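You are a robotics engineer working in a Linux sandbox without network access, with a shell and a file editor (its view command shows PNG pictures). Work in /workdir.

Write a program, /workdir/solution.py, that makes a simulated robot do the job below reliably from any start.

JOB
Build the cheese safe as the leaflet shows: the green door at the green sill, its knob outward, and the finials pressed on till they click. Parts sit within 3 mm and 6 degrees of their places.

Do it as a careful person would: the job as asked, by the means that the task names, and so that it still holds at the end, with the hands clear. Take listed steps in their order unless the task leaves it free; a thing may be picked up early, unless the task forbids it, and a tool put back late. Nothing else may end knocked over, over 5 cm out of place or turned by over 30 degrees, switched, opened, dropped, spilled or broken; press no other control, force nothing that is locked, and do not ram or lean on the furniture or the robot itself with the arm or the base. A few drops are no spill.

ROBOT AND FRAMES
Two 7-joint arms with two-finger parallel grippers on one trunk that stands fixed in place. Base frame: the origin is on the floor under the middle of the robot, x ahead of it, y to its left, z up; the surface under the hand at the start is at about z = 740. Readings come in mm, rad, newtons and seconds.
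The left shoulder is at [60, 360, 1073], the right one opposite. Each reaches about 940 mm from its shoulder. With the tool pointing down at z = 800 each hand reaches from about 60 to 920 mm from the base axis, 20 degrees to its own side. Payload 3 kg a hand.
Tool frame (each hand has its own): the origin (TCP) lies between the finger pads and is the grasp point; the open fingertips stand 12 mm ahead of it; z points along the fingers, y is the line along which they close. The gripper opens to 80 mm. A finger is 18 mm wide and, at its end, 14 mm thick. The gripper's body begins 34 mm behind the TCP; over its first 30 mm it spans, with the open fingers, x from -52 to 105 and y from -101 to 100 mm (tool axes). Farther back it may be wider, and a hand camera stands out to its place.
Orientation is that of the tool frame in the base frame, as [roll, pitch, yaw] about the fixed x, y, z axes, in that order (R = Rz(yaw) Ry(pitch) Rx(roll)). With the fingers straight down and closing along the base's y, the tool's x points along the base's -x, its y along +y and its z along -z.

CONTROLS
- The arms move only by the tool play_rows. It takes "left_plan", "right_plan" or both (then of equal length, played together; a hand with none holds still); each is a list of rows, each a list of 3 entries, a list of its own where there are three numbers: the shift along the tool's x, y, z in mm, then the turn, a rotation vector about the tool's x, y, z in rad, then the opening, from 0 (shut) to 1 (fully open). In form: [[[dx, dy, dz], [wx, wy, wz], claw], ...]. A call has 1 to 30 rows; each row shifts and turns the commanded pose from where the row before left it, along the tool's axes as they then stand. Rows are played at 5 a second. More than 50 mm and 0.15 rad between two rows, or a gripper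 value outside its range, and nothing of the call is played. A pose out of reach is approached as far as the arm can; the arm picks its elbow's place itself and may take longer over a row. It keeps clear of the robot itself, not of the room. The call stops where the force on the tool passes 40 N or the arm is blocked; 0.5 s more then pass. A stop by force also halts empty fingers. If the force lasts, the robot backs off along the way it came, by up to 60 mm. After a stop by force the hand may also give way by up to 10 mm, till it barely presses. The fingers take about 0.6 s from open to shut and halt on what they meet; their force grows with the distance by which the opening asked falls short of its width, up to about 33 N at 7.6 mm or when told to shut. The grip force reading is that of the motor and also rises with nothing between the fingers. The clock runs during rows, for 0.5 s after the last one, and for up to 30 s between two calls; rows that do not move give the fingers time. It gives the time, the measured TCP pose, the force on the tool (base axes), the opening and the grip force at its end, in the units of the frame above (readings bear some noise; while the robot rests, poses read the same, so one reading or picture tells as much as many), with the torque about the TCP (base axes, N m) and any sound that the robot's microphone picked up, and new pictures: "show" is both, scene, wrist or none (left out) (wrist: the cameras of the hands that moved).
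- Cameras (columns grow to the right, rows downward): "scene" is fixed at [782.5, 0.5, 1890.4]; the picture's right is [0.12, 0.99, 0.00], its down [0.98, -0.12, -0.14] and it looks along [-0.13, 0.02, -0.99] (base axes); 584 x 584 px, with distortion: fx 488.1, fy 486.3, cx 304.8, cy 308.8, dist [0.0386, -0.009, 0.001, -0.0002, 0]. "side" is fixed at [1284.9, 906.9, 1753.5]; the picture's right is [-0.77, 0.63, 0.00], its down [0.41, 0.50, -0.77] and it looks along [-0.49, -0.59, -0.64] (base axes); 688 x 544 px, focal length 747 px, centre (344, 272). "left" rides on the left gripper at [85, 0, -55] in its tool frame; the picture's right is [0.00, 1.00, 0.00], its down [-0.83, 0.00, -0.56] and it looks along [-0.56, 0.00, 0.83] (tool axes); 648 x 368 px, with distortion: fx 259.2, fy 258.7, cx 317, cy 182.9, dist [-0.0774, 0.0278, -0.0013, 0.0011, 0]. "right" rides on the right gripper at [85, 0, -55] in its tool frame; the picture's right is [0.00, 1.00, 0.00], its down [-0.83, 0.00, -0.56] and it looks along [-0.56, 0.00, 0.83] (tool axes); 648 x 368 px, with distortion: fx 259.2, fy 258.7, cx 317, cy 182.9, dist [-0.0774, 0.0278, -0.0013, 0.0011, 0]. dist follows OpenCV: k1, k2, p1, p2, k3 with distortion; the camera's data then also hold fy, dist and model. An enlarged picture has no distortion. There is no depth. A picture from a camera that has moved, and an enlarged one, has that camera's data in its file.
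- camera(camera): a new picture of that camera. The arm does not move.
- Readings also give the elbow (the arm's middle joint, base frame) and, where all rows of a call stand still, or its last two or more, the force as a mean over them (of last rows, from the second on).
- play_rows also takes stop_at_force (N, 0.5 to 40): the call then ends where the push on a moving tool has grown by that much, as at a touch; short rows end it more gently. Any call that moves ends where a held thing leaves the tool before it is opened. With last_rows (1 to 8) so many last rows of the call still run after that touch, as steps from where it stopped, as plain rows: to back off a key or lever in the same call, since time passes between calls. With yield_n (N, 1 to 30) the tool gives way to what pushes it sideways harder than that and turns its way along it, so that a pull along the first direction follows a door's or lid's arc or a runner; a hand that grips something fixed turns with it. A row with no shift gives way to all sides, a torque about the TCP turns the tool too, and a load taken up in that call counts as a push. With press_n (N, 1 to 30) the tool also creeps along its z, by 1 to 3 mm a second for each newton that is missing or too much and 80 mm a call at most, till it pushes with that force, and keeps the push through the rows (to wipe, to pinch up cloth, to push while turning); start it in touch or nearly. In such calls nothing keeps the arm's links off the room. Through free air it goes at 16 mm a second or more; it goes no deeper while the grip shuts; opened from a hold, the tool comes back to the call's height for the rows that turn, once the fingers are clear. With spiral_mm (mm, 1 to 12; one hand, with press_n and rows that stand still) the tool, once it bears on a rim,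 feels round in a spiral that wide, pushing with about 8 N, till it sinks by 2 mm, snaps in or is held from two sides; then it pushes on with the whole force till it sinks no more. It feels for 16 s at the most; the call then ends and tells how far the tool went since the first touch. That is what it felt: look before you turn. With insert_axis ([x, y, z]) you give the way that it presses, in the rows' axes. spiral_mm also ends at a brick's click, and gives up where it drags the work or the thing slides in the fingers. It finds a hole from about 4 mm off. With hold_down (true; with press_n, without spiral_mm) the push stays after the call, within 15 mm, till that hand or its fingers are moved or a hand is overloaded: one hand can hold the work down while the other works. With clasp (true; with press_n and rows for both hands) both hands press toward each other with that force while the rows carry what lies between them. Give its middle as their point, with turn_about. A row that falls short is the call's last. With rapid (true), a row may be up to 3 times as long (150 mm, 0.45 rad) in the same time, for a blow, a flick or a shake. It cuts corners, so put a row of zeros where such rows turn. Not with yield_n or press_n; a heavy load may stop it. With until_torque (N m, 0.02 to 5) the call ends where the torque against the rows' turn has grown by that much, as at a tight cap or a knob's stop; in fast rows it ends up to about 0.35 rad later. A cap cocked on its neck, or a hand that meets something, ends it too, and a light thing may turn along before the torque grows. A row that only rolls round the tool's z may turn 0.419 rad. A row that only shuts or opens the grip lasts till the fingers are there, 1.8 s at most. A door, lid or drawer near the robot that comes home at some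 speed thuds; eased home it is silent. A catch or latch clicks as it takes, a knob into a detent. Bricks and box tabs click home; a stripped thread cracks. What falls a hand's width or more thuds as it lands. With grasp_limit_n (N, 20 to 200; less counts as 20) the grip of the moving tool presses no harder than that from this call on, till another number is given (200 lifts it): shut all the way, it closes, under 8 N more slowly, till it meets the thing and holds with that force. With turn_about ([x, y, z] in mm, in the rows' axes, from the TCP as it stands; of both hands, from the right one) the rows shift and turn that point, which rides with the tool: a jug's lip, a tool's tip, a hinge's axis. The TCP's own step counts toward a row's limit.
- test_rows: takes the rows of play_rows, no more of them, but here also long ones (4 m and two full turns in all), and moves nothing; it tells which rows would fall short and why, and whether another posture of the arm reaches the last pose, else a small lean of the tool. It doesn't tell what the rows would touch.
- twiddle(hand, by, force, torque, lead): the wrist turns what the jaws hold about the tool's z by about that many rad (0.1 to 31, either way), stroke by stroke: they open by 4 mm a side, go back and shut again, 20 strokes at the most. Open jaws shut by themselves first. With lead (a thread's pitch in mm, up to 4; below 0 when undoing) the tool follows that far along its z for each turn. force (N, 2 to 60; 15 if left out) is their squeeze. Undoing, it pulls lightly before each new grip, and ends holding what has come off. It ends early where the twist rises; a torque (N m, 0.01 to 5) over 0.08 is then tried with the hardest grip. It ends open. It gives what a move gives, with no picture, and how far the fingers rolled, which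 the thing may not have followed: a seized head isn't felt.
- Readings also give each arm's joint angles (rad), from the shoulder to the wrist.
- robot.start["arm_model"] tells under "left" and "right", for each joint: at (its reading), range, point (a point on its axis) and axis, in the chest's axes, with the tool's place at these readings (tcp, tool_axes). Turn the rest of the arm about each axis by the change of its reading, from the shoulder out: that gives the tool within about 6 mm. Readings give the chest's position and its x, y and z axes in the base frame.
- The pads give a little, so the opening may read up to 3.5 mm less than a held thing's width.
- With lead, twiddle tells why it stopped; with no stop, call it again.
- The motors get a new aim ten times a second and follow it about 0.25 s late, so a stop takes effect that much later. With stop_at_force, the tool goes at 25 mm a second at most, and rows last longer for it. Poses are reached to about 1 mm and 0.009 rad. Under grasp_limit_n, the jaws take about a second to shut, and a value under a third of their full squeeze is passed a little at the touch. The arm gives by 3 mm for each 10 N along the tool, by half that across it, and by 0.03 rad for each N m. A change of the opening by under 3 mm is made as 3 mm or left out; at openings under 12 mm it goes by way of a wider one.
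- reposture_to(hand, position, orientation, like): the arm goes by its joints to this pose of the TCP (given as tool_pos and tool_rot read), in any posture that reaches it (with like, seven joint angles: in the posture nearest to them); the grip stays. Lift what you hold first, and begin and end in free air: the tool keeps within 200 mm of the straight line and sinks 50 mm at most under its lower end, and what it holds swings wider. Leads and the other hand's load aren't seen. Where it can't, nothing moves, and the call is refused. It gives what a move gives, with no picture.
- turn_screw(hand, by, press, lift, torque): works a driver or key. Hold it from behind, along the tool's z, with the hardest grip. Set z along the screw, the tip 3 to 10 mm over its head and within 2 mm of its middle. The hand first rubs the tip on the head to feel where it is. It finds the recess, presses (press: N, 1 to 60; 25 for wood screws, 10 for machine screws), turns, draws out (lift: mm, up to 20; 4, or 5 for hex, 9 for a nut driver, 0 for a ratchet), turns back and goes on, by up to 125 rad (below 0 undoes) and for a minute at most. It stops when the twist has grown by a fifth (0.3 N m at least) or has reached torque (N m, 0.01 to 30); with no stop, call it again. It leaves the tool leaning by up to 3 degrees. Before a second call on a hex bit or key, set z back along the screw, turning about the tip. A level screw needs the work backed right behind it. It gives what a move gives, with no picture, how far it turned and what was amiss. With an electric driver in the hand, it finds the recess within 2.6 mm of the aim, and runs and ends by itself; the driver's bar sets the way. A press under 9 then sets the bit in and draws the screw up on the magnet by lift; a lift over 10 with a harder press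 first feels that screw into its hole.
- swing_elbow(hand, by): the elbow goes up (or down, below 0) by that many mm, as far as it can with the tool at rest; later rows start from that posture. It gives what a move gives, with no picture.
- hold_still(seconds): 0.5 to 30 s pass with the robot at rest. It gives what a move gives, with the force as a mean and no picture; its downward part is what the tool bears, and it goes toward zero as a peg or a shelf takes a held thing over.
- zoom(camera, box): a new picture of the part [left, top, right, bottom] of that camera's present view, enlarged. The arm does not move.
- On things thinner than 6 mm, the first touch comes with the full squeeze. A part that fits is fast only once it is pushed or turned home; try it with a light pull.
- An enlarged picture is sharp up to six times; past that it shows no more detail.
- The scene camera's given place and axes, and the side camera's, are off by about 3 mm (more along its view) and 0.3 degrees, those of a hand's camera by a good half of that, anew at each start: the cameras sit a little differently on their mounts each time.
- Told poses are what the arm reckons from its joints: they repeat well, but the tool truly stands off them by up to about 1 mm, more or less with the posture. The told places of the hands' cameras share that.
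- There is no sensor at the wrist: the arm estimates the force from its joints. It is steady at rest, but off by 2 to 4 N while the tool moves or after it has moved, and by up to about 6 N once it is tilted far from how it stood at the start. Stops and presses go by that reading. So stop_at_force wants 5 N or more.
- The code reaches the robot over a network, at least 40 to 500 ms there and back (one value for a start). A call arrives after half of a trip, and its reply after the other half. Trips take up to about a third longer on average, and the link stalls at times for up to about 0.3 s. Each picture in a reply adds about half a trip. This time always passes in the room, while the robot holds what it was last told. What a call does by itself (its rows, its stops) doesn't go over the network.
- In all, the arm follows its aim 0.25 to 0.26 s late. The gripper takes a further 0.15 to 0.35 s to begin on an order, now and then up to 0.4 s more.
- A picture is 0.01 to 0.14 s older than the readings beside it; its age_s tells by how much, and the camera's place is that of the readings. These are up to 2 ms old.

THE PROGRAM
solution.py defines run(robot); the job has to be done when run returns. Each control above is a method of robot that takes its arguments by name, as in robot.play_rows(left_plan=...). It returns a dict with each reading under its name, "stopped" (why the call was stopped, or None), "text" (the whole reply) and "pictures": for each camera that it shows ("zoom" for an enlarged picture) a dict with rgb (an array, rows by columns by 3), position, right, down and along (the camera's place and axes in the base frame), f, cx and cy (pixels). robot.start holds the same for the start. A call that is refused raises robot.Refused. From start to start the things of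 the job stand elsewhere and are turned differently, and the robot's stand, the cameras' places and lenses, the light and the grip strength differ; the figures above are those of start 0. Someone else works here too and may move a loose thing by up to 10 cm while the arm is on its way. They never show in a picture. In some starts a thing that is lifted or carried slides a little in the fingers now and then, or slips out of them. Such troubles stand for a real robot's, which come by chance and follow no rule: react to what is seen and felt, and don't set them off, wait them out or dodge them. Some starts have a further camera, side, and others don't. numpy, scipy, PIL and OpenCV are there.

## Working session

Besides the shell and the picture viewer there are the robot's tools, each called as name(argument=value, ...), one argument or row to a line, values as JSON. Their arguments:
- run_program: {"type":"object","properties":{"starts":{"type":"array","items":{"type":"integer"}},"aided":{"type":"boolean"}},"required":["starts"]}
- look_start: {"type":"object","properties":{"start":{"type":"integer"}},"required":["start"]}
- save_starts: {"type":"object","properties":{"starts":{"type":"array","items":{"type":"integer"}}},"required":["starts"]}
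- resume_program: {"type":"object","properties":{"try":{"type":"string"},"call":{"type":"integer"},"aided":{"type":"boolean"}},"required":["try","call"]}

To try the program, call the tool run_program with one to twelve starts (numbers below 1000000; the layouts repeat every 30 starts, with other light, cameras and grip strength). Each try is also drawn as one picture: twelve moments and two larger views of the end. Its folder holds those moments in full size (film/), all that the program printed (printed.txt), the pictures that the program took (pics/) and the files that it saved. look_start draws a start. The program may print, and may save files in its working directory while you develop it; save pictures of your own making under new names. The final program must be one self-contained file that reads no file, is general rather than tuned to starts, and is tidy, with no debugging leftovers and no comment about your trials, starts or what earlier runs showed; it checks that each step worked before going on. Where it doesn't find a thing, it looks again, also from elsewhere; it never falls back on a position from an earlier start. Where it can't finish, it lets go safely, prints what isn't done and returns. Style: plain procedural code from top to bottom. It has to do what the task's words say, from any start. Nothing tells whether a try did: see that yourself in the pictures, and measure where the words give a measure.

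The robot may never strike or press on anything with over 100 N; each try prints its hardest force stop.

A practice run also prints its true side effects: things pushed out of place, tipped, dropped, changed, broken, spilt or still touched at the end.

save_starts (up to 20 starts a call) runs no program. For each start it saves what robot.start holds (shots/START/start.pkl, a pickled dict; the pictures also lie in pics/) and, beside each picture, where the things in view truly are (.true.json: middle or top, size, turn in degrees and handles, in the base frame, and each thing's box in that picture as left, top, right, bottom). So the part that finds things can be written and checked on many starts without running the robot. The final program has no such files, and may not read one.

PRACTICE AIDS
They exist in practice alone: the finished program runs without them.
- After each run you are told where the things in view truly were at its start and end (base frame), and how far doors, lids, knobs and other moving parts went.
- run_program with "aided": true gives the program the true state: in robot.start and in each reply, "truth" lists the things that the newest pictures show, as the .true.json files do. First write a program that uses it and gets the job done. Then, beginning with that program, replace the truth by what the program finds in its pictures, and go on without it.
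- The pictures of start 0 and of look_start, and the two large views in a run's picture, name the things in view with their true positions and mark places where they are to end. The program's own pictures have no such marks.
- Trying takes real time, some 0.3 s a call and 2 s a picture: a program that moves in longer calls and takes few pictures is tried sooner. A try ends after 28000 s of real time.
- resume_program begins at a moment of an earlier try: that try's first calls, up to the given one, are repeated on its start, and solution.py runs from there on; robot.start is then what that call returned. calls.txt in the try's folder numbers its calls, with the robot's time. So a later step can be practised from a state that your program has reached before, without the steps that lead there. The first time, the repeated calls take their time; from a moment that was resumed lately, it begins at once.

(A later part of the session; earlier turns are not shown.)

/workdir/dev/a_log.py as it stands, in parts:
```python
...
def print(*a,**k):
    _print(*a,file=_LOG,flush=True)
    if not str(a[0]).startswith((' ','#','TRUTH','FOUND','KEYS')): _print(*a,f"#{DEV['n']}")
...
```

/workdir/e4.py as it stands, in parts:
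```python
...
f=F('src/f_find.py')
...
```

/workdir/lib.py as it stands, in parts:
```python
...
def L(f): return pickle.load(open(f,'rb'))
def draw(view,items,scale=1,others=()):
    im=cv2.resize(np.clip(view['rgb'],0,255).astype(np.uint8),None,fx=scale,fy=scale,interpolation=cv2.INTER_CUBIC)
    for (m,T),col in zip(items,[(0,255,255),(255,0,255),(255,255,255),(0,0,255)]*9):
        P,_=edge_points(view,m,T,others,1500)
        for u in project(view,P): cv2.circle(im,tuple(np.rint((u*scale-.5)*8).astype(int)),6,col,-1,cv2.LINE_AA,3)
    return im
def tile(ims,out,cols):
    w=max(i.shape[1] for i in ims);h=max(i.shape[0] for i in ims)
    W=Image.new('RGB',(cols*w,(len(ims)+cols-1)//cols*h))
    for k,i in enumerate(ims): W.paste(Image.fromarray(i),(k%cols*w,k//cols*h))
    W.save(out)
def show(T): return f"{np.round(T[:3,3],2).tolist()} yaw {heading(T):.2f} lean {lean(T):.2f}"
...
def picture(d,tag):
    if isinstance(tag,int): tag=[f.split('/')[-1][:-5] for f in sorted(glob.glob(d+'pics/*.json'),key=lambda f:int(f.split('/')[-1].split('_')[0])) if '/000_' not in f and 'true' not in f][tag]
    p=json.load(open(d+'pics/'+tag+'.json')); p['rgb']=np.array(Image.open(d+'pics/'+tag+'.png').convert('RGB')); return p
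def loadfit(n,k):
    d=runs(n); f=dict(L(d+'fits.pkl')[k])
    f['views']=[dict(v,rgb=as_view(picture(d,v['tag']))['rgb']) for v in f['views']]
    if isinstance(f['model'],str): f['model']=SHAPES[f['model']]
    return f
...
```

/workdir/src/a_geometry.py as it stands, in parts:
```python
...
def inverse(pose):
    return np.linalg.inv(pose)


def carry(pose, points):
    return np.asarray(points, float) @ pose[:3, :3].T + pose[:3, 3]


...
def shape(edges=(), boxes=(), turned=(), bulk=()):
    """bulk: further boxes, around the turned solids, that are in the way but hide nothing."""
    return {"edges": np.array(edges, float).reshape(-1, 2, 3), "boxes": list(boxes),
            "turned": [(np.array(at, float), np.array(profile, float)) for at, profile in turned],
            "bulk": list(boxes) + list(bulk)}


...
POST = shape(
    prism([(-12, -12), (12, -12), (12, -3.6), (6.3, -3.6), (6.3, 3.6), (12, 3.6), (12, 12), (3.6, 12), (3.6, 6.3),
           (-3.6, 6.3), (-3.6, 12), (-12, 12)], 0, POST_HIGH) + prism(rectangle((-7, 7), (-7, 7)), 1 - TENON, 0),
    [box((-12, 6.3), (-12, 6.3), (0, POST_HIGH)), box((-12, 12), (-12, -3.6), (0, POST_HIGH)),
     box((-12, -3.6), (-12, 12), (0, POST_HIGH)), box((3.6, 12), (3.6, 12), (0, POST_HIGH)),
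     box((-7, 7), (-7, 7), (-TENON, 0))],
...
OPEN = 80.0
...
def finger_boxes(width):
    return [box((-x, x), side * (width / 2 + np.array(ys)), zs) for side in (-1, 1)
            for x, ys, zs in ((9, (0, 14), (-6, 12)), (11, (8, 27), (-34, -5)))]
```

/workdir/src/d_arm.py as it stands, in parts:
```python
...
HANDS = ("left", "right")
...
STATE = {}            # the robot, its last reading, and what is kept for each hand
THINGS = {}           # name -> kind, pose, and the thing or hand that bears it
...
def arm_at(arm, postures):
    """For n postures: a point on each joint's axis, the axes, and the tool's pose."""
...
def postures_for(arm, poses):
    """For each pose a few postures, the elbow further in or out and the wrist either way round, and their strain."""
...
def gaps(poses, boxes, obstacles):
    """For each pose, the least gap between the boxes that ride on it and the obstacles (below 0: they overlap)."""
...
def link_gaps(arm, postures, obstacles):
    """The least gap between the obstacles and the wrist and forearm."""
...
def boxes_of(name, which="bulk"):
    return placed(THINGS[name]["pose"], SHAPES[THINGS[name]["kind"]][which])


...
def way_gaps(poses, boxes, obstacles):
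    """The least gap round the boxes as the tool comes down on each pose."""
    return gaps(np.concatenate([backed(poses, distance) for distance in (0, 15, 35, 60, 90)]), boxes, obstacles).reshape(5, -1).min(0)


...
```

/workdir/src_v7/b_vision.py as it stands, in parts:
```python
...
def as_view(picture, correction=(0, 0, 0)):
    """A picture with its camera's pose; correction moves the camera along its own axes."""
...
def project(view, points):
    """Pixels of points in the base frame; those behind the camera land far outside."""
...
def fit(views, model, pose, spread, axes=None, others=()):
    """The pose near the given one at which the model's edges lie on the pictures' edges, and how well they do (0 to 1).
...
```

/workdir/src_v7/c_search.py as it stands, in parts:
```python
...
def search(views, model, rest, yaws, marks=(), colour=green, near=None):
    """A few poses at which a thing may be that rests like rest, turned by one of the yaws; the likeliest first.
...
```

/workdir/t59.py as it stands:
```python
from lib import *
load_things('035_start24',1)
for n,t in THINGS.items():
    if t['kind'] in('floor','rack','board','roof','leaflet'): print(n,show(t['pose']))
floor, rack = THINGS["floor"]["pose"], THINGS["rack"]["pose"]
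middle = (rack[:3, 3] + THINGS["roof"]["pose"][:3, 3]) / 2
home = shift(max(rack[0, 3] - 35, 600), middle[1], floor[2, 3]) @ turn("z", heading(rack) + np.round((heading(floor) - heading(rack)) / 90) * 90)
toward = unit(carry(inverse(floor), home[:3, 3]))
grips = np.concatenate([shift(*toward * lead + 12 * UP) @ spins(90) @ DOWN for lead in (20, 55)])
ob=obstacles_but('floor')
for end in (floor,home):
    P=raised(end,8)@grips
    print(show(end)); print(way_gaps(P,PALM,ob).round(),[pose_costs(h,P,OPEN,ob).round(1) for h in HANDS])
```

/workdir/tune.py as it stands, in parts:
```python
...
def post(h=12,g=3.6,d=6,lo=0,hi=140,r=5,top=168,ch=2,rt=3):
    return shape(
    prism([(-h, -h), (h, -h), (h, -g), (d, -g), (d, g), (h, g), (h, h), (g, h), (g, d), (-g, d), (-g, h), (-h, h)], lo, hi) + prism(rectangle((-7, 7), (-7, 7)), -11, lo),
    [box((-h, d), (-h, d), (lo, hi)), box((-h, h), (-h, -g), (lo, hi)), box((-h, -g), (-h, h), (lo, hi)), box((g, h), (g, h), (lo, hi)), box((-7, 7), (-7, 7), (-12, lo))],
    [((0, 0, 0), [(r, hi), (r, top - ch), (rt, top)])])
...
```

```bash
cd /workdir && cat src/c_search.py; python t59.py
```

```text
# ---------------------------------------------------------------- searching the table

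CELL = 3.0
GRID = np.stack(np.meshgrid(np.arange(150, 1080, CELL), np.arange(-690, 690, CELL), indexing="ij"), -1)
RIM = 80              # cells of padding round the maps


def from_above(view, z):
    """The picture laid out on the level plane at z, and where it covers that plane."""
    pixels = project(view, np.dstack([GRID, np.full(GRID.shape[:2], z)]))
    return sample(view["rgb"], pixels), inside(view, pixels, 3)


def edge_maps(views, z):
    """For twelve directions: how well the views show an edge that runs that way, in the plane at z."""
    maps = np.zeros((12,) + GRID.shape[:2], np.float32)
    for view in views:
        rgb, seen = from_above(view, z)
        scale = (np.linalg.norm(rgb, axis=-1, keepdims=True) + 50) * 4
        gx, gy = (cv2.Sobel(rgb, cv2.CV_32F, dx, dy) / scale for dx, dy in ((0, 1), (1, 0)))
        xx, xy, yy = (gx * gx).sum(-1), (gx * gy).sum(-1), (gy * gy).sum(-1)
        for k in range(12):
            across = ((yy - xx) * np.cos(k * 30 * DEG) - 2 * xy * np.sin(k * 30 * DEG)) / (xx + yy + 0.07 ** 2)
            across = (np.maximum(across, 0) ** 2 * seen).astype(np.float32)
            maps[k] += across - cv2.blur(across, (11, 11))
    return maps / len(views)


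def colour_map(views, z, colour):
    return np.mean([colour(rgb) * seen for rgb, seen in (from_above(view, z) for view in views)], 0).astype(np.float32)


def peaks_of(score, count, spacing):
    score, cells = score.copy(), []
    for _ in range(count):
        cells.append(np.unravel_index(score.argmax(), score.shape))
        score[np.linalg.norm(GRID - GRID[cells[-1]], axis=-1) < spacing] = -np.inf
    return cells


def search(views, model, rest, yaws, marks=(), colour=green, near=None):
    """A few poses at which a thing may be that rests like rest, turned by one of the yaws; the likeliest first.
    marks are points on it that have the colour; near is a point and a radius."""
    edges = carry(rest, model["edges"])
    edges = edges[np.abs(edges[:, 0, 2] - edges[:, 1, 2]) < 1]
    ways = edges[:, 1] - edges[:, 0]
    lengths = np.linalg.norm(ways, axis=1)
    places = np.linspace(0, lengths.sum(), 600, endpoint=False)
    which = np.searchsorted(np.cumsum(lengths), places, side="right")
    points = edges[which, 1] - unit(ways[which]) * (np.cumsum(lengths)[which] - places)[:, None]
    shown = np.flatnonzero(~hidden(9000 * UP, points + 2 * UP, [(pose, half + 1) for pose, half in placed(rest, model["boxes"])]))
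    shown = shown[np.linspace(0, len(shown) - 1, 110).astype(int)]
    points, angles = points[shown], np.arctan2(ways[which[shown], 1], ways[which[shown], 0]) / DEG
    marks = carry(rest, np.reshape(marks, (-1, 3)))
    edge_planes = {z: np.pad(edge_maps(views, z), ((0, 0), (RIM, RIM), (RIM, RIM))) for z in set(np.rint(points[:, 2] / 2) * 2)}
    mark_planes = {z: np.pad(colour_map(views, z, colour), RIM) for z in set(marks[:, 2])}
    rows, columns = GRID.shape[:2]
    best, best_yaw = np.full((rows, columns), -np.inf), np.zeros((rows, columns))
    for yaw in yaws:
        layers = [edge_planes[np.rint(p[2] / 2) * 2][int(np.rint((a + yaw) / 15)) % 12] for p, a in zip(points, angles)]
        layers += [mark_planes[p[2]] for p in marks]
        cells = np.rint(carry(turn("z", yaw), np.vstack([points, marks]))[:, :2] / CELL).astype(int) + RIM
        sums = np.zeros((2, rows, columns), np.float32)
        for k, (layer, (i, j)) in enumerate(zip(layers, cells)):
            sums[int(k >= len(points))] += layer[i:i + rows, j:j + columns]
        score = sums[0] / len(points) * (0.3 + sums[1] / len(marks) if len(marks) else 1)
        best_yaw[score > best] = yaw
        best = np.maximum(best, score)
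    if near:
        best[np.linalg.norm(GRID - near[0][:2], axis=-1) > near[1]] = -np.inf
    return [shift(*GRID[cell], 0) @ turn("z", best_yaw[cell]) @ rest for cell in peaks_of(best, 4, 20)]


def colour_at(views, points, colour=green, boxes=()):
    """The mean of a colour measure at the points, over all views that see them."""
    values = [[]]
    for view in views:
        pixels = project(view, points)
        seen = inside(view, pixels) & ~hidden(view["pose"][:3, 3], points, list(boxes) + view.get("hiders", []))
        values.append(colour(sample(view["rgb"], pixels[None]))[0, seen])
    values = np.concatenate(values)
    return values.mean() if len(values) else 0.0


def green_spot(views, z, boxes, greens, near=None):
    """How clear the best finial-sized green spot in the plane at z is, and its middle.
    boxes may hide it; greens, the boxes of known green things, may also show behind it."""
    points = np.dstack([GRID, np.full(GRID.shape[:2], z)])
    values, seen = zip(*((green(rgb) * seen, seen) for rgb, seen in (from_above(view, z) for view in views)))
    cells = np.nonzero(cv2.dilate(np.max(values, 0), np.ones((3, 3))) > 0.3)
    for view, sees in zip(views, seen):
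        eye = view["pose"][:3, 3]
        behind = eye + (points[cells] - eye) * (eye[2] - TABLE) / (eye[2] - z)
        sees[cells] &= ~hidden(eye, points[cells], boxes + view["hiders"]) & ~hidden(eye, behind, greens)
    value = np.sum(values, 0, where=seen) / np.maximum(np.sum(seen, 0), 1.8)
    score = cv2.GaussianBlur(value, (0, 0), 2) - cv2.GaussianBlur(value, (0, 0), 8)
    if near:
        score[np.linalg.norm(GRID - near[0][:2], axis=-1) > near[1]] = 0
    return score.max(), points[np.unravel_index(score.argmax(), score.shape)]


def green_patch(view, point):
    """The green patch of the picture that lies nearest to the point, as a mask, or None."""
    mask = cv2.morphologyEx((green(cv2.GaussianBlur(view["rgb"], (0, 0), 1.2)) > 0.3).astype(np.uint8), cv2.MORPH_CLOSE, np.ones((7, 7)))
    count, labels, stats, middles = cv2.connectedComponentsWithStats(mask)
    scale = view["f"][0] / np.linalg.norm(point - view["pose"][:3, 3])
    fitting = [k for k in range(1, count) if 200 < stats[k, cv2.CC_STAT_AREA] / scale ** 2 < 2200]
    if not fitting:
        return None
    return labels == min(fitting, key=lambda k: np.linalg.norm(middles[k] - project(view, point)))


def finial_overlap(view, mask, pose):
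    """How well a finial at this pose would cover the mask, from 0 to 1."""
    rims = project(view, carry(pose, FINIAL_RIMS)) / 4
    drawn = np.zeros(mask.shape, np.uint8)
    for k in range(len(rims) - 1):
        cv2.fillConvexPoly(drawn, cv2.convexHull((rims[k:k + 2].reshape(-1, 2) * 16 - 8).astype(np.int32)), 1, shift=4)
    return (drawn & mask).sum() / max((drawn | mask).sum(), 1)


def finial_in(views, point):
    """The pose of the finial that the views show near the point, however it lies, or None.
    The cameras are shifted so that their lines of sight to it meet."""
    masks = [green_patch(view, point) for view in views]
    if any(mask is None for mask in masks):
        return None
    lines = [sight_line(view, np.argwhere(mask).mean(0)[::-1] + 0.5) for view, mask in zip(views, masks)]
    across = [np.eye(3) - np.outer(line, line) for line in lines]
    middle = np.linalg.solve(sum(across) + 1e-3 * np.eye(3), sum(a @ view["pose"][:3, 3] for a, view in zip(across, views)) + 1e-3 * point)
    views = [dict(view, pose=shift(*(a @ (middle - view["pose"][:3, 3]))) @ view["pose"]) for a, view in zip(across, views)]
    masks = [mask[2::4, 2::4].astype(np.uint8) for mask in masks]
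    poses = [along((turn("z", yaw) @ turn("y", tip))[:3, 2], middle) @ shift(*-FINIAL_MIDDLE)
             for tip in range(0, 181, 15) for yaw in range(0, 360, 15 if 0 < tip < 180 else 360)]
    poses.sort(key=lambda pose: -sum(finial_overlap(view, mask, pose) for view, mask in zip(views, masks)))
    flipped = [pose @ shift(*FINIAL_MIDDLE) @ turn("x", 180) @ shift(*-FINIAL_MIDDLE) for pose in poses[:2]]
    fits = [fit(views, FINIAL, pose, (3, 3, 3, 12, 12, 0), pose @ shift(*FINIAL_MIDDLE)) for pose in poses[:3] + flipped]
    pose, support = max(fits, key=lambda found: found[1])
    return pose if support > 0.3 else None


def agreement(views, model, pose, others=()):
    """The number of the model's edge points that the views bear out, less a toll on each one."""
    _, found, strengths = edge_evidence(views, model, pose, pose, np.full(6, 1e-6), others, most=5000)
    return ((strengths * np.exp(-0.5 * (found / 1.5) ** 2)).max(1) - 0.35).sum()


def surface_points(views):
    """Points on what the first view shows, found by matching it with views from close by."""
    first, eye = views[0], views[0]["pose"][:3, 3]
    pixels = np.dstack(np.meshgrid(*(np.arange(n) + 0.5 for n in first["size"])))
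    rays = np.dstack([(pixels - first["c"]) / first["f"], np.ones(pixels.shape[:2])]) @ first["pose"][:3, :3].T
    rays /= np.maximum(-rays[..., 2:], 0.05)
    details = [np.log(view["rgb"] + 12) - cv2.GaussianBlur(np.log(view["rgb"] + 12), (0, 0), 4) for view in views]
    heights = np.arange(TABLE - 9, TABLE + 230, 3)
    costs = np.zeros((len(heights),) + pixels.shape[:2], np.float32)
    for cost, z in zip(costs, heights):
        for view, detail in zip(views[1:], details[1:]):
            moved = sample(detail, project(view, eye + rays * (eye[2] - z)))
            miss, total = (cv2.GaussianBlur(a.sum(-1) + 1e-4, (0, 0), 2) for a in ((moved - details[0]) ** 2, moved ** 2 + details[0] ** 2))
            cost += miss / total / (len(views) - 1)
    best = costs.argmin(0)
    rival = np.where(np.abs(np.arange(len(heights))[:, None, None] - best) > 4, costs, 9).min(0)
    return (eye + rays * (eye[2] - heights[best])[..., None])[costs.min(0) < np.minimum(0.35, 0.6 * rival)]


def unexplained(points, boxes):
    """The points, thinned out, that lie neither on the table nor on one of the boxes."""
    points = np.unique(np.rint(points[points[:, 2] > TABLE + 10] / 4), axis=0) * 4
    for pose, half in boxes:
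        points = points[(np.abs(carry(inverse(pose), points)) > half + [9, 9, 7]).any(1)]
    return points


def bars_in(points, count):
    """Poses at the middles of post-sized bars among the points, z along them; the best filled and freest first."""
    pairs = points[np.random.default_rng(0).integers(len(points), size=(20000, 2))] if len(points) else np.zeros((0, 2, 3))
    bars, best = [], []
    for a, b in pairs[np.abs(np.linalg.norm(pairs[:, 1] - pairs[:, 0], axis=1) - 95) < 45][:1500]:
        bar = along(b - a, (a + b) / 2, UP)
        for _ in range(2):
            local = carry(inverse(bar), points)
            off = np.where(np.abs(local[:, 2]) < 100, np.hypot(local[:, 0], local[:, 1]), np.inf)
            core, shell = off < 18, (off > 24) & (off < 36)
            if core.sum() > 20:
                bar = along(np.linalg.eigh(np.cov(points[core].T))[1][:, 2], points[core].mean(0), UP)
        if core.sum() > 20:
            filled, crowded = (np.sqrt(np.bincount((local[part, 2] // 10 + 10).astype(int))).sum() for part in (core, shell))
            bars.append((filled - crowded, bar @ shift(0, 0, np.percentile(carry(inverse(bar), points[core])[:, 2], [2, 98]).mean())))
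    for _, bar in sorted(bars, key=lambda found: -found[0]):
        if len(best) < count and all(apart(bar, other)[0] > 45 or abs(bar[:3, 2] @ other[:3, 2]) < 0.95 for other in best):
            best.append(bar)
    return best


def fit_post(views, middle, others):
    """The pose of a post whose middle is near the given pose, whichever way round it is, and how well it fits."""
    ways = [turn("x", flip) @ inverse(POST_MIDDLE) for flip in (0, 180)]
    starts = [middle @ turn("z", roll) @ way for way in ways for roll in (0, 30, 60)]
    middle = best_fit(views, POST, starts, (8, 8, 16, 5, 5, 17), middle, others)[0] @ POST_MIDDLE
    pose = max((middle @ shift(0, 0, z) @ way for way in ways for z in range(-24, 25, 2)), key=lambda p: agreement(views, POST_ENDS, p, others))
    return best_fit(views, POST, [pose @ spin for spin in spins(90)], (3, 3, 3, 2, 2, 6), pose @ POST_MIDDLE, others)
floor [636.65, -22.29, 764.0] yaw -0.77 lean 0.00
roof [598.67, 248.05, 762.0] yaw 1.16 lean 0.00
rack [620.38, -294.07, 740.0] yaw 0.09 lean 0.00
board [628.58, 248.5, 740.0] yaw 1.30 lean 0.00
leaflet [364.12, 305.52, 740.0] yaw -0.23 lean 0.00
[636.65, -22.29, 764.0] yaw -0.77 lean 0.00
[30. 30. 30. 30. 30. 30. 30. 30.] [array([0.1, inf, 0.1, 0.1, inf, inf, inf, inf]), array([0.2, 0.2, 0.2, inf, inf, inf, inf, inf])]
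[600.0, -23.01, 764.0] yaw 0.09 lean 0.00
[30. 30. 30. 30. 30. 30. 30. 30.] [array([inf, inf, inf, inf, inf, inf, inf, inf]), array([inf, inf, inf, inf, inf, inf, inf, inf])]
```

```bash
cd /workdir && cat >> t59.py <<'E'
print('fing',way_gaps(P,finger_boxes(OPEN),ob).round())
for h in HANDS:
    q,c=postures_for(STATE['arm'][h],P)
    print(h,c[:4].round(1))
    pts=arm_at(STATE['arm'][h],q[0])[0]; print(pts[:,3].round())
for n,t in THINGS.items():
    if t['kind']=='finial': print(n,show(t['pose']))
print([ (n,gaps(P[:1],finger_boxes(OPEN),boxes_of(n))[0]) for n in THINGS if gaps(P[:1],finger_boxes(OPEN),boxes_of(n))[0]<30])
E
python t59.py | tail -32
```

```text
board [628.58, 248.5, 740.0] yaw 1.30 lean 0.00
leaflet [364.12, 305.52, 740.0] yaw -0.23 lean 0.00
[636.65, -22.29, 764.0] yaw -0.77 lean 0.00
[30. 30. 30. 30. 30. 30. 30. 30.] [array([0.1, inf, 0.1, 0.1, inf, inf, inf, inf]), array([0.2, 0.2, 0.2, inf, inf, inf, inf, inf])]
[600.0, -23.01, 764.0] yaw 0.09 lean 0.00
[30. 30. 30. 30. 30. 30. 30. 30.] [array([inf, inf, inf, inf, inf, inf, inf, inf]), array([inf, inf, inf, inf, inf, inf, inf, inf])]
fing [30. 30. 30. 30. 30. 30. 30. 30.]
left [[0.  0.  0.  0.  0.1 0.1]
 [inf inf inf inf inf inf]
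 [0.  inf 0.  inf 0.1 inf]
 [0.  0.  0.  0.  0.1 0.1]]
[[ 294.  223. 1256.]
 [ 295.  225. 1255.]
 [ 255.  171. 1255.]
 [ 257.  173. 1255.]
 [ 327.  275. 1240.]
 [ 329.  277. 1239.]]
right [[0.  0.  0.  0.  0.1 0.1]
 [0.  0.  0.  0.  0.1 0.1]
 [0.  inf 0.  inf 0.1 inf]
 [inf inf inf inf inf inf]]
[[ 291. -242. 1272.]
 [ 292. -245. 1271.]
 [ 255. -188. 1270.]
 [ 257. -190. 1271.]
 [ 322. -297. 1257.]
 [ 324. -300. 1256.]]
finial 1 [750.0, 162.0, 752.0] yaw 0.00 lean 0.00
finial 2 [747.0, 222.0, 752.0] yaw 0.00 lean 0.00
finial 3 [747.0, 282.0, 752.0] yaw 0.00 lean 0.00
finial 4 [744.0, 342.0, 752.0] yaw 0.00 lean 0.00
[('floor', np.float64(8.00000000012491))]
```

```bash
cd /workdir && cat >> t59.py <<'E'
for h in HANDS:
    q,c=postures_for(STATE['arm'][h],P)
    print(h, arm_at(STATE['arm'][h],q[0])[0][0,5].round(), [(n,link_gaps(STATE['arm'][h],q[0],boxes_of(n)).round().tolist()) for n in THINGS if link_gaps(STATE['arm'][h],q[0],boxes_of(n)).min()<30])
E
python t59.py | tail -2
```

```text
left [516.  36. 991.] [('leaflet', [-14.0, -13.0, -9.0, -9.0, -3.0, -4.0])]
right [512. -79. 991.] [('post 1', [25.0, 26.0, 5.0, 5.0, 2.0, 2.0]), ('post 2', [2.0, 0.0, 21.0, 20.0, 8.0, 9.0]), ('post 3', [30.0, 30.0, 30.0, 30.0, 22.0, 21.0])]
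```

```bash
cd /workdir && grep -v "^    fit\|^      true" runs/035_start25/log.txt | awk '/SWUNG panel/{c++} c>=1' | cut -c1-260 | head -60
```

```text
SWUNG panel 2 35
    between [[0.1, -0.2], [0.3, -0.2]]
    #231 r [636.2, -111.5, 876.1] F[-0.4, -1.8, 1.7] w1.9 {'stop_at_force': 8} | stopped in row 7 (right hand): TOUCH
    LOWER panel 2 True  enters [11.4, 10.5]
#239 t492 plan panel 3: right c1.1 to set_in [738.0, -51.0] h112 tilt 0/0 yaw 90/92 q[0.0, 0.3, 0.0, 1.7, -0.0, 1.2, -1.6] w2
    #250 r [685.1, -359.1, 880.1] F[2.5, -0.6, 0.5] w1.9 {'stop_at_force': 6} | stopped in row 5 (right hand): TOUCH
SWUNG panel 3 20
    #255 r [772.8, -50.1, 1074.8] F[1.9, -0.8, -2.0] w1.9 {} | right hand out of reach, approached as far as the arm can: row 3 (row 3: the arm is stretched; short by 8.0 mm and 0.0 rad)
    between [[0.1, 0.1], [-0.3, 0.1]]
    #262 r [759.4, -49.8, 1068.8] F[1.1, -0.7, -0.4] w1.9 {} | right hand out of reach, approached as far as the arm can: row 2 (row 2: joint 4 at its end (1 is at the shoulder); short by 19.0 mm and 0.0 rad)
    #263 r [758.5, -49.6, 1068.5] F[0.9, -0.5, -0.7] w1.9 {} | right hand out of reach, approached as far as the arm can: row 1 (row 1: joint 4 at its end (1 is at the shoulder); short by 10.0 mm and 0.0 rad)
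Taking stock again: the right hand did not get where it should: it fell short
    #265 r [756.0, -49.7, 1074.7] F[1.8, -1.3, 0.9] w1.9 {} | right hand out of reach, approached as far as the arm can: row 1 (row 1: joint 4 at its end (1 is at the shoulder); short by 18.0 mm and 0.017 rad)
    #266 r [756.9, -53.8, 1074.6] F[1.9, 0.5, 2.7] w1.9 {} | right hand out of reach, approached as far as the arm can: row 1 (row 1: joint 4 at its end (1 is at the shoulder); short by 41.0 mm and 0.0 rad)
Taking stock again: the right hand did not get where it should: it fell short
    #267 r [755.9, -52.5, 1075.7] F[1.7, -0.8, 2.1] w1.9 {} | right hand out of reach, approached as far as the arm can: row 1 (row 1: joint 4 at its end (1 is at the shoulder); short by 18.0 mm and 0.017 rad)
    #268 r [756.0, -55.5, 1075.9] F[0.0, 0.1, 2.5] w1.9 {} | right hand out of reach, approached as far as the arm can: row 1 (row 1: joint 4 at its end (1 is at the shoulder); short by 41.0 mm and 0.0 rad)
Taking stock again: the right hand did not get where it should: it fell short
    #269 r [755.4, -54.9, 1076.8] F[-0.2, -1.4, 0.4] w1.9 {} | right hand out of reach, approached as far as the arm can: row 1 (row 1: joint 4 at its end (1 is at the shoulder); short by 17.0 mm and 0.017 rad)
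    #270 r [755.9, -58.4, 1076.9] F[1.2, -1.0, -0.2] w1.9 {} | right hand out of reach, approached as far as the arm can: row 1 (row 1: joint 4 at its end (1 is at the shoulder); short by 40.0 mm and 0.0 rad)
Taking stock again: the right hand did not get where it should: it fell short
    #271 r [754.8, -57.3, 1076.8] F[1.1, 0.7, -0.2] w1.9 {} | right hand out of reach, approached as far as the arm can: row 1 (row 1: joint 4 at its end (1 is at the shoulder); short by 18.0 mm and 0.035 rad)
    #272 r [755.1, -60.3, 1077.2] F[0.4, 0.3, 1.3] w1.9 {} | right hand out of reach, approached as far as the arm can: row 1 (row 1: joint 4 at its end (1 is at the shoulder); short by 40.0 mm and 0.0 rad)
Taking stock again: the right hand did not get where it should: it fell short
    #273 r [755.0, -59.0, 1078.0] F[-1.6, -0.7, 0.8] w1.9 {} | right hand out of reach, approached as far as the arm can: row 1 (row 1: joint 4 at its end (1 is at the shoulder); short by 18.0 mm and 0.035 rad)
    #274 r [755.4, -62.5, 1078.3] F[1.0, 0.4, -1.5] w1.9 {} | right hand out of reach, approached as far as the arm can: row 1 (row 1: joint 4 at its end (1 is at the shoulder); short by 40.0 mm and 0.0 rad)
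Taking stock again: the right hand did not get where it should: it fell short
    #275 r [753.9, -59.7, 1078.4] F[1.5, 1.0, 0.2] w1.9 {} | right hand out of reach, approached as far as the arm can: row 1 (row 1: joint 4 at its end (1 is at the shoulder); short by 19.0 mm and 0.035 rad)
    #276 r [754.5, -63.7, 1079.7] F[-1.3, 0.3, -1.3] w1.9 {} | right hand out of reach, approached as far as the arm can: row 1 (row 1: joint 4 at its end (1 is at the shoulder); short by 40.0 mm and 0.0 rad)
Taking stock again: the right hand did not get where it should: it fell short
    #277 r [753.8, -61.6, 1079.3] F[-1.6, 0.0, -0.2] w1.9 {} | right hand out of reach, approached as far as the arm can: row 1 (row 1: joint 4 at its end (1 is at the shoulder); short by 19.0 mm and 0.035 rad)
    #278 r [754.6, -65.1, 1080.6] F[3.1, -2.9, 0.0] w1.9 {} | right hand out of reach, approached as far as the arm can: row 1 (row 1: joint 4 at its end (1 is at the shoulder); short by 40.0 mm and 0.0 rad)
While drawing back: the right hand did not get where it should: it fell short
    #279 r [755.8, -64.6, 1069.0] F[0.6, -0.9, 0.4] w1.9 {'stop_at_force': 6} | right hand out of reach, approached as far as the arm can: row 4 (row 4: joint 4 at its end (1 is at the shoulder); short by 5.0 mm and 0.0 rad)
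    #280 r [758.6, -64.0, 1057.4] F[2.0, 0.9, 1.7] w1.9 {'stop_at_force': 6} | right hand out of reach, approached as far as the arm can: row 4 (row 4: joint 4 at its end (1 is at the shoulder); short by 5.0 mm and 0.0 rad)
    #281 r [758.4, -63.5, 1057.6] F[1.4, -1.4, 1.4] w50.3 {} | heard: thud
Not in place: panel 1, panel 3, door, roof, finial 1, finial 2, finial 3, finial 4
calls 284 sim 564.4 real 793
```

```bash
cd /workdir && cat stats_.py; for r in runs/03[3-5]*; do echo $r $(grep -c "LOWER post.*True" $r/log.txt) $(grep "^miss" $r/log.txt | awk '{print $2$3}' | uniq -c | tr '\n' ' '); done
```

```text
import sys,glob,re,collections
R=collections.defaultdict(list)
for d in sorted(sum([glob.glob(f'runs/{int(n):03d}_*') for n in sys.argv[1:]],[])):
    cur=None
    for l in open(d+'/log.txt'):
        m=re.search(r'plan (\w+).*to (\w+)',l)
        if m:
            cur=[0,d.split('/')[1]] ; R[m.group(1)+' '+m.group(2)].append(cur)
        elif cur and "'stop_at_force': 8" in l: cur[0]+=1
for k,v in R.items(): print(k,sorted(collections.Counter(x[0] for x in v).items()),[x[1][4:] for x in v if x[0]>2])
runs/033_start15 0
runs/033_start16 0
runs/033_start17 0
runs/033_start19 0
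runs/033_start20 0
runs/033_start21 0
runs/033_start22 0
runs/034_start16 4
runs/034_start20 4
runs/034_start23 4
runs/034_start9 4
runs/035_start16 4
runs/035_start24 0
runs/035_start25 4 10 post3 1 post2
```

```bash
cd /workdir && for r in runs/03[1-5]*; do echo $r $(grep "postH" $r/log.txt | wc -l) $(grep -c "plan post" $r/log.txt); done; grep "postH\|LOWER post\|plan post" runs/035_start25/log.txt | cut -c1-170 | head -40
```

```text
runs/031_start0 8 4
runs/031_start1 8 4
runs/031_start18 11 4
runs/031_start2 8 4
runs/031_start3 21 5
runs/031_start4 10 4
runs/031_start5 12 4
runs/031_start6 8 4
runs/032_start10 8 5
runs/032_start11 12 4
runs/032_start12 9 4
runs/032_start13 13 6
runs/032_start14 8 4
runs/032_start7 8 4
runs/032_start8 8 4
runs/032_start9 8 4
runs/033_start15 9 4
runs/033_start16 13 7
runs/033_start17 10 4
runs/033_start19 8 4
runs/033_start20 8 4
runs/033_start21 9 4
runs/033_start22 8 4
runs/034_start16 8 5
runs/034_start20 11 4
runs/034_start23 8 4
runs/034_start9 10 4
runs/035_start16 8 4
runs/035_start24 0 0
runs/035_start25 15 4
#48 t116 plan post 3: right c1.4 to set_in [735.0, 53.0] h135 tilt 15/15 yaw -0/1 q[0.2, 0.2, 0.1, 1.9, -0.1, 0.8, 0.3] w24
    fit4 postH [16] s0.66 d[-1.4, 0.0, 2.2] r[0.0, 0.8, 0.2] -> [735.6, 52.7, 974.5] y-179.0 l0.6
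    fit6 postH [17] s0.63 d[-0.6, 0.5, -0.2] r[-0.1, -0.5, 0.1] -> [737.9, 53.3, 824.4] y-178.6 l0.7
    LOWER post 3 False 
    fit8 postH [18] s0.59 d[0.5, -0.6, -0.2] r[0.1, -1.2, -0.0] -> [737.8, 52.1, 830.6] y-178.0 l1.5
    LOWER post 3 False 
    fit10 postH [19] s0.67 d[-0.1, 0.1, -0.1] r[0.1, 1.9, -0.0] -> [730.5, 52.9, 838.1] y-178.1 l1.9
    LOWER post 3 False 
    LOWER post 3 False 
    fit12 postH [20] s0.62 d[-0.3, -0.0, 0.1] r[-0.0, -0.1, 0.1] -> [735.3, 52.5, 831.2] y-178.1 l0.2
    LOWER post 3 False 
    LOWER post 3 False 
    fit14 postH [21] s0.61 d[-0.1, -0.3, -0.1] r[-0.0, 0.5, 0.0] -> [733.5, 53.4, 823.3] y-178.5 l0.7
    LOWER post 3 False 
    LOWER post 3 False 
    fit16 postH [22] s0.67 d[-0.1, 0.5, 0.1] r[0.1, 0.6, 0.1] -> [733.1, 53.5, 837.9] y-178.4 l0.9
    LOWER post 3 False 
    LOWER post 3 False 
    fit18 postH [23] s0.65 d[-0.4, 0.0, 0.0] r[-0.0, 0.2, 0.1] -> [734.7, 53.0, 830.8] y-178.6 l0.4
    LOWER post 3 True 
#126 t272 plan post 2: right c0.9 to set_in [575.0, 48.0] h135 tilt 0/0 yaw -180/2 q[0.1, 0.2, 0.1, 1.9, -0.0, 1.1, -2.9] w24
    fit22 postH [26] s0.78 d[-2.0, -0.1, 1.1] r[-0.0, 0.3, 0.1] -> [576.7, 48.1, 974.5] y-88.5 l0.1
    fit24 postH [27] s0.69 d[-0.7, 0.1, 0.1] r[0.0, -0.5, 0.1] -> [577.4, 48.1, 824.6] y-88.2 l0.5
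    LOWER post 2 False 
    fit26 postH [28] s0.70 d[0.7, 0.3, -0.2] r[0.2, 1.0, 0.3] -> [572.5, 46.2, 830.6] y-88.4 l1.0
    LOWER post 2 True 
#152 t325 plan post 4: right c0.5 to set_in [740.0, -107.0] h135 tilt 0/0 yaw 90/92 q[0.1, 0.3, 0.1, 1.6, -0.0, 1.2, -1.3] w24
    fit30 postH [31] s0.76 d[0.7, 0.7, 0.3] r[0.8, 0.1, 0.0] -> [741.4, -107.8, 975.0] y91.9 l0.6
    fit32 postH [32] s0.79 d[-0.2, 0.2, -0.1] r[-0.0, 0.0, 0.0] -> [737.6, -109.0, 824.5] y91.9 l0.3
    LOWER post 4 True 
#172 t361 plan post 1: right c0.3 to set_in [578.0, -113.0] h135 tilt 0/0 yaw 90/92 q[0.2, -0.0, 0.2, 2.1, 0.0, 1.1, -1.3] w24
    fit36 postH [35] s0.77 d[0.4, 0.8, 1.4] r[0.3, 0.3, -0.2] -> [578.0, -113.6, 972.1] y1.6 l0.5
    fit38 postH [36] s0.81 d[0.0, 0.4, -0.2] r[-0.1, 0.1, -0.0] -> [577.9, -112.5, 824.3] y1.6 l0.1
    LOWER post 1 True 
```

```bash
cd /workdir && ls runs/035_start25/pics | head -8; ls runs/035_start25/pics | grep -c true; grep -A1 "plan post 3" runs/035_start25/log.txt | head -3 | cut -c1-200; sed -n '/plan post 3/,/LOWER post 3 True/p' runs/035_start25/log.txt | grep "true#\|stop_at" | cut -c1-200 | head -30
```

```text
000_left.json
000_left.png
000_right.json
000_right.png
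000_scene.json
000_scene.png
000_side.json
000_side.png
0
#48 t116 plan post 3: right c1.4 to set_in [735.0, 53.0] h135 tilt 15/15 yaw -0/1 q[0.2, 0.2, 0.1, 1.9, -0.1, 0.8, 0.3] w24
    fit3 post [15] s0.67 d[0.6, -0.8, 0.2] r[-0.0, 0.0, 0.4] -> [704.9, -195.4, 766.0] y-179.7 l0.0
    #62 r [732.4, 52.0, 910.8] F[0.1, -0.2, 2.4] w24.1 {'stop_at_force': 8} | stopped in row 5 (right hand): TOUCH
    #69 r [733.4, 52.1, 910.8] F[0.3, -0.9, 1.7] w24.1 {'stop_at_force': 8} | stopped in row 5 (right hand): TOUCH
    #76 r [734.6, 51.6, 909.4] F[0.2, -0.6, 1.0] w24.1 {'stop_at_force': 8} | stopped in row 5 (right hand): TOUCH
    #81 r [731.5, 52.4, 910.8] F[0.3, -0.7, 1.6] w24.1 {'stop_at_force': 8} | stopped in row 4 (right hand): TOUCH
      true#84 post [732, 53, 910] -178
    #88 r [732.0, 54.1, 910.8] F[0.2, -1.2, 1.7] w24.1 {'stop_at_force': 8} | stopped in row 4 (right hand): TOUCH
    #92 r [733.7, 51.5, 910.9] F[1.4, -0.4, 2.1] w24.1 {'stop_at_force': 8} | stopped in row 4 (right hand): TOUCH
      true#95 post [732, 53, 903] -178
    #97 r [736.1, 52.8, 911.1] F[0.6, -0.9, 1.0] w24.1 {'stop_at_force': 8} | stopped in row 5 (right hand): TOUCH
    #103 r [728.9, 53.4, 911.0] F[1.6, -1.4, 2.6] w24.1 {'stop_at_force': 8} | stopped in row 4 (right hand): TOUCH
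      true#106 post [732, 54, 917] -178
    #109 r [735.4, 53.2, 910.9] F[1.1, -0.3, 2.7] w24.1 {'stop_at_force': 8} | stopped in row 4 (right hand): TOUCH
    #112 r [731.2, 51.1, 910.8] F[0.2, -0.7, 0.9] w24.1 {'stop_at_force': 8} | stopped in row 4 (right hand): TOUCH
    #120 r [733.2, 51.9, 898.9] F[1.2, -1.8, 3.0] w24.1 {'stop_at_force': 8} | stopped in row 8 (right hand): TOUCH
```

```bash
cd /workdir && cat > t60.py <<'E'
from lib import *
import sys
POST_FOOT = shape([np.minimum(e, (99, 99, 20)) for e in POST["edges"] if e[:, 2].min() <= 0], POST["boxes"])
ims=[]
for a in sys.argv[1:]:
    n,k=a.split(':'); f=loadfit(n,int(k)); v=f['views'][0]
    P,s=fit([v],POST_FOOT,f['result'],(0,0,0,1,2,0),f['axes'],f['others'])
    print(a,round(s,2),(carry(inverse(f['axes']),P[:3,3])-carry(inverse(f['axes']),f['result'][:3,3])).round(1))
    c=project(v,f['result'][:3,3]).astype(int)
    for it in ([],[(POST,f['result'])],[(POST,P)]):
        im=draw(v,it,3,f['others']); ims.append(im[max(c[1]*3-150,0):c[1]*3+150,c[0]*3-190:c[0]*3+190])
tile(ims,'pics/a.png',3)
E
python t60.py 035_start25:6 035_start25:12 035_start25:24 035_start25:32
```

```text
035_start25:6 0.5 [ 1.9 -0.4 -0.5]
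035_start25:12 0.49 [ 1.5 -0.1 -0.4]
035_start25:24 0.54 [ 2. -1.  0.]
035_start25:32 0.93 [-0.1  0.2  0. ]
```

View /workdir/pics/a.png

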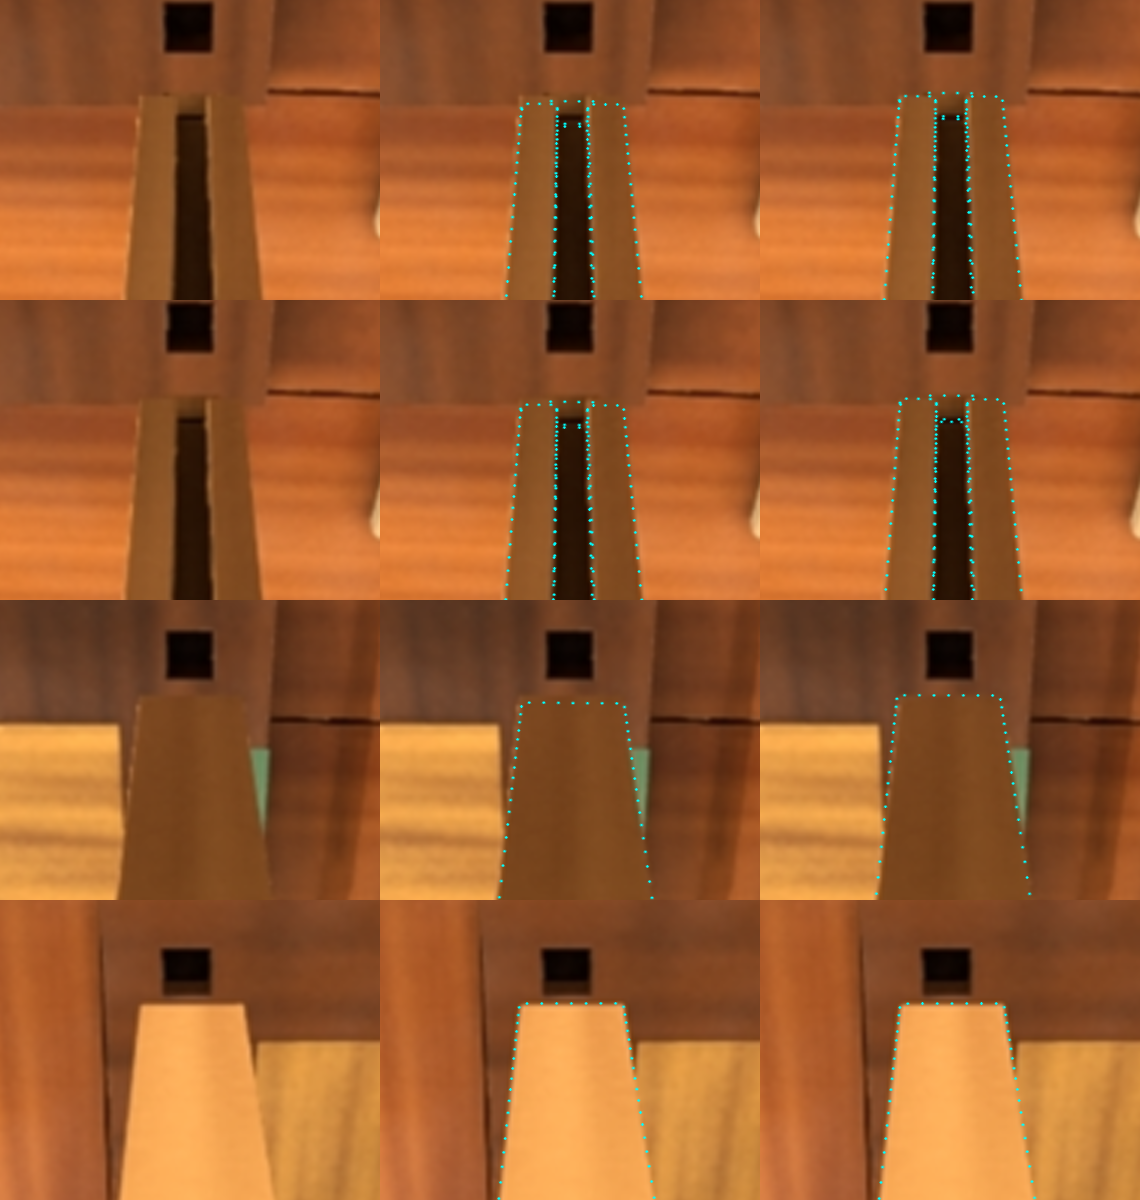

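```bash
cd /workdir && cat > t61.py <<'E'
from lib import *
import re
POST_FOOT = shape([np.minimum(e, (99, 99, 12)) for e in POST["edges"] if e[:, 2].min() <= 0], POST["boxes"])
out=[]
for d in sorted(glob.glob('runs/03[1-5]*')):
    n=d.split('/')[1]; lines=open(d+'/log.txt').read().split('\n'); F=L(d+'/fits.pkl'); row=[]
    for i,l in enumerate(lines):
        m=re.match(r'\s+fit(\d+) postH \[\d+\] ',l)
        if not m: continue
        k=int(m.group(1)); f=F[k]
        if f['result'][2,3]>900: continue
        nxt=next((x for x in lines[i:] if "'stop_at_force': 8" in x),'')
        z=float(re.search(r', ([\d.]+)\] F',nxt).group(1)) if nxt else 0
        v=dict(f['views'][0],rgb=as_view(picture(d+'/',f['views'][0]['tag']))['rgb'])
        P,s=fit([v],POST_FOOT,f['result'],(0,0,0,0,1.5,0),f['axes'],f['others'])
        dx=(carry(inverse(f['axes']),P[:3,3])-carry(inverse(f['axes']),f['result'][:3,3]))[0]
        row.append(f"{k}:{dx:.1f}/{s:.2f}{'X' if z>904 else ''}")
    print(n,' '.join(row))
E
python t61.py
```

```text
031_start0 5:0.0/0.00 11:-0.1/0.66 17:-0.1/0.96 23:-0.0/0.86
031_start1 5:0.1/0.67 11:0.0/0.65 17:-0.0/0.95 23:-0.1/0.92
031_start18 9:0.0/0.00X 11:0.0/0.00X 13:0.0/0.00X 15:0.0/0.00 21:0.0/0.00 27:0.0/0.00 33:0.0/0.00
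031_start2 8:0.1/0.59 14:0.0/0.00 20:0.0/0.00 26:0.1/0.70
031_start3 8:0.0/0.00 14:0.7/0.44X 16:2.7/0.46X 18:3.0/0.42X 20:3.0/0.42X 22:2.7/0.45X 24:2.3/0.54X 26:3.0/0.38X 28:3.0/0.37X 30:2.8/0.47X 34:0.0/0.00 52:0.1/0.78 58:-2.5/0.37X 60:-0.0/0.97 66:0.8/0.41
031_start4 5:-0.0/0.42X 7:0.0/0.00 13:0.1/0.59 19:0.2/0.66X 21:0.4/0.77 27:0.1/0.77
031_start5 5:0.3/0.65X 7:0.3/0.56 13:-0.0/0.56 19:0.0/0.00X 21:0.0/0.00X 23:0.0/0.00X 25:0.0/0.00X 31:0.0/0.00
031_start6 8:-0.1/0.96 14:-0.1/0.71 20:0.0/0.00 26:0.1/0.77
032_start10 5:0.0/0.00 25:0.0/0.00 31:0.1/0.68 37:-0.1/0.89
032_start11 5:2.3/0.34X 7:0.5/0.50 13:-0.1/0.76 19:0.0/0.00X 21:-0.2/0.59X 23:0.0/0.00X 25:0.0/0.00X 31:0.1/0.95
032_start12 5:-0.0/0.73 11:0.0/0.00 17:-0.1/0.78 23:-2.5/0.78X 25:0.0/0.00
032_start13 7:0.2/0.71 13:-0.0/0.93 19:-0.0/0.79 43:-0.3/0.52 49:0.0/0.00
032_start14 45:0.0/0.00 51:0.0/0.00 57:-1.8/0.00 63:-0.2/0.92
032_start7 5:-0.2/0.69 11:-0.1/0.78 17:-0.1/0.78 23:-0.1/0.87
032_start8 7:0.0/0.00 13:-0.0/0.82 19:0.8/0.51 25:-0.1/0.91
032_start9 5:0.0/0.00 11:-0.1/0.68 17:0.3/0.71 23:0.0/0.00
033_start15 6:-0.1/0.77 12:0.0/0.00 18:-2.7/0.00X 20:0.0/0.00 26:-0.1/0.79
033_start16 7:-0.1/0.79X 29:-0.2/0.27 35:0.1/0.80 41:0.0/0.00 62:-0.0/0.84
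033_start17 9:-0.1/0.57 15:-0.3/0.62 21:-2.3/0.00X 23:0.0/0.00 29:-2.2/0.00X 31:0.0/0.00
033_start19 5:0.0/0.00 11:-0.1/0.51 17:1.4/0.51 23:-0.1/0.73
033_start20 9:0.0/0.00 15:-0.2/0.63 21:0.0/0.00 27:0.0/0.00
033_start21 5:-0.2/0.67X 7:-0.1/0.72 13:-0.1/0.63 19:0.0/0.00 25:0.0/0.00
033_start22 9:0.0/0.00 15:-0.1/0.72 21:0.0/0.00 27:0.0/0.00
034_start16 7:-0.0/0.75X 27:0.0/0.00 33:0.0/0.82 39:0.0/0.00
034_start20 9:0.0/0.00 15:-0.2/0.70 21:0.0/0.00X 23:0.0/0.00X 25:0.0/0.00X 31:0.0/0.00X 33:0.0/0.00
034_start23 7:0.4/0.55 13:0.0/0.00 19:-0.0/0.72 25:-0.1/0.89
034_start9 5:0.2/0.07X 7:0.0/0.00X 9:0.0/0.00 15:-0.1/0.56 21:0.3/0.68 27:0.0/0.00
035_start16 7:-0.0/0.71 13:0.0/0.00 19:0.1/0.52 25:0.0/0.00
035_start24 
035_start25 6:1.9/0.49X 8:-0.4/0.33X 10:0.3/0.62X 12:1.5/0.49X 14:0.5/0.54X 16:0.2/0.63X 18:0.3/0.61 24:0.0/0.00X 26:0.0/0.00 32:0.0/0.00 38:0.0/0.00
```

```bash
cd /workdir && sed -i 's/(99, 99, 12)/(99, 99, 40)/; s/(0,0,0,0,1.5,0)/(0,0,0,0,2,0)/' t61.py && python t61.py
```

```text
031_start0 5:0.1/0.91 11:-0.0/0.73 17:-0.1/0.93 23:-0.0/0.83
031_start1 5:0.1/0.75 11:0.0/0.74 17:0.0/0.94 23:-0.1/0.90
031_start18 9:0.1/0.26X 11:-3.4/0.28X 13:-4.6/0.09X 15:-0.1/0.29 21:-0.1/0.90 27:-0.1/0.93 33:-0.0/0.78
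031_start2 8:0.1/0.60 14:-0.0/0.91 20:-0.1/0.90 26:0.1/0.77
031_start3 8:-0.1/0.88 14:0.6/0.45X 16:-2.5/0.40X 18:-2.4/0.39X 20:-2.2/0.29X 22:2.6/0.51X 24:2.2/0.53X 26:-2.3/0.29X 28:-2.3/0.38X 30:-2.4/0.30X 34:0.1/0.41 52:0.1/0.77 58:-2.5/0.34X 60:-0.0/0.97 66:0.7/0.45
031_start4 5:0.0/0.42X 7:-0.1/0.31 13:0.1/0.69 19:0.2/0.67X 21:0.3/0.75 27:0.1/0.77
031_start5 5:0.3/0.58X 7:0.2/0.59 13:0.0/0.72 19:0.2/0.40X 21:-1.6/0.28X 23:-0.3/0.51X 25:-0.2/0.48X 31:-0.0/0.92
031_start6 8:-0.0/0.95 14:-0.0/0.71 20:-0.2/0.83 26:0.1/0.77
032_start10 5:-0.1/0.54 25:2.8/0.19 31:0.1/0.65 37:-0.1/0.91
032_start11 5:-1.9/0.26X 7:0.4/0.51 13:-0.1/0.81 19:-0.3/0.52X 21:-0.2/0.67X 23:-0.3/0.41X 25:-0.2/0.56X 31:0.1/0.92
032_start12 5:-0.0/0.67 11:-0.1/0.88 17:-0.1/0.77 23:-2.5/0.80X 25:-0.1/0.74
032_start13 7:0.2/0.71 13:-0.0/0.92 19:-0.0/0.78 43:-0.3/0.55 49:-0.1/0.94
032_start14 45:-0.1/0.89 51:-0.0/0.96 57:-1.7/0.81 63:-0.1/0.94
032_start7 5:-0.1/0.66 11:-0.0/0.78 17:-0.1/0.81 23:-0.1/0.92
032_start8 7:-0.0/0.54 13:-0.0/0.77 19:0.8/0.51 25:-0.1/0.91
032_start9 5:0.3/0.60 11:-0.1/0.77 17:0.3/0.65 23:-0.0/0.93
033_start15 6:-0.1/0.62 12:0.0/0.91 18:-2.6/0.74X 20:-0.1/0.77 26:-0.1/0.79
033_start16 7:-0.0/0.81X 29:-0.2/0.33 35:0.1/0.72 41:-0.1/0.89 62:-0.0/0.85
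033_start17 9:-0.1/0.75 15:-0.2/0.67 21:-2.2/0.77X 23:-0.1/0.82 29:-2.1/0.66X 31:-0.0/0.78
033_start19 5:0.1/0.95 11:-0.1/0.47 17:1.2/0.51 23:-0.1/0.79
033_start20 9:-0.1/0.97 15:-0.2/0.70 21:-0.1/0.84 27:-0.1/0.78
033_start21 5:-0.1/0.75X 7:-0.1/0.79 13:-0.1/0.77 19:-0.1/0.95 25:-0.1/0.93
033_start22 9:-0.1/0.93 15:-0.1/0.77 21:-0.0/0.90 27:-0.1/0.93
034_start16 7:-0.0/0.85X 27:-0.0/0.51 33:0.0/0.69 39:-0.1/0.93
034_start20 9:-0.1/0.83 15:-0.1/0.75 21:-2.2/0.83X 23:-2.1/0.74X 25:-2.1/0.68X 31:-2.3/0.80X 33:-0.1/0.83
034_start23 7:0.4/0.58 13:-0.1/0.96 19:-0.0/0.67 25:-0.1/0.85
034_start9 5:-3.1/0.35X 7:-2.4/0.26X 9:0.3/0.56 15:-0.1/0.76 21:0.3/0.67 27:-0.1/0.93
035_start16 7:-0.0/0.80 13:-0.0/0.49 19:0.1/0.53 25:-0.1/0.90
035_start24 
035_start25 6:1.8/0.51X 8:-0.4/0.38X 10:0.3/0.62X 12:1.4/0.50X 14:0.5/0.57X 16:0.2/0.64X 18:0.1/0.66 24:1.8/0.35X 26:0.1/0.63 32:-0.1/0.90 38:-0.1/0.87
```

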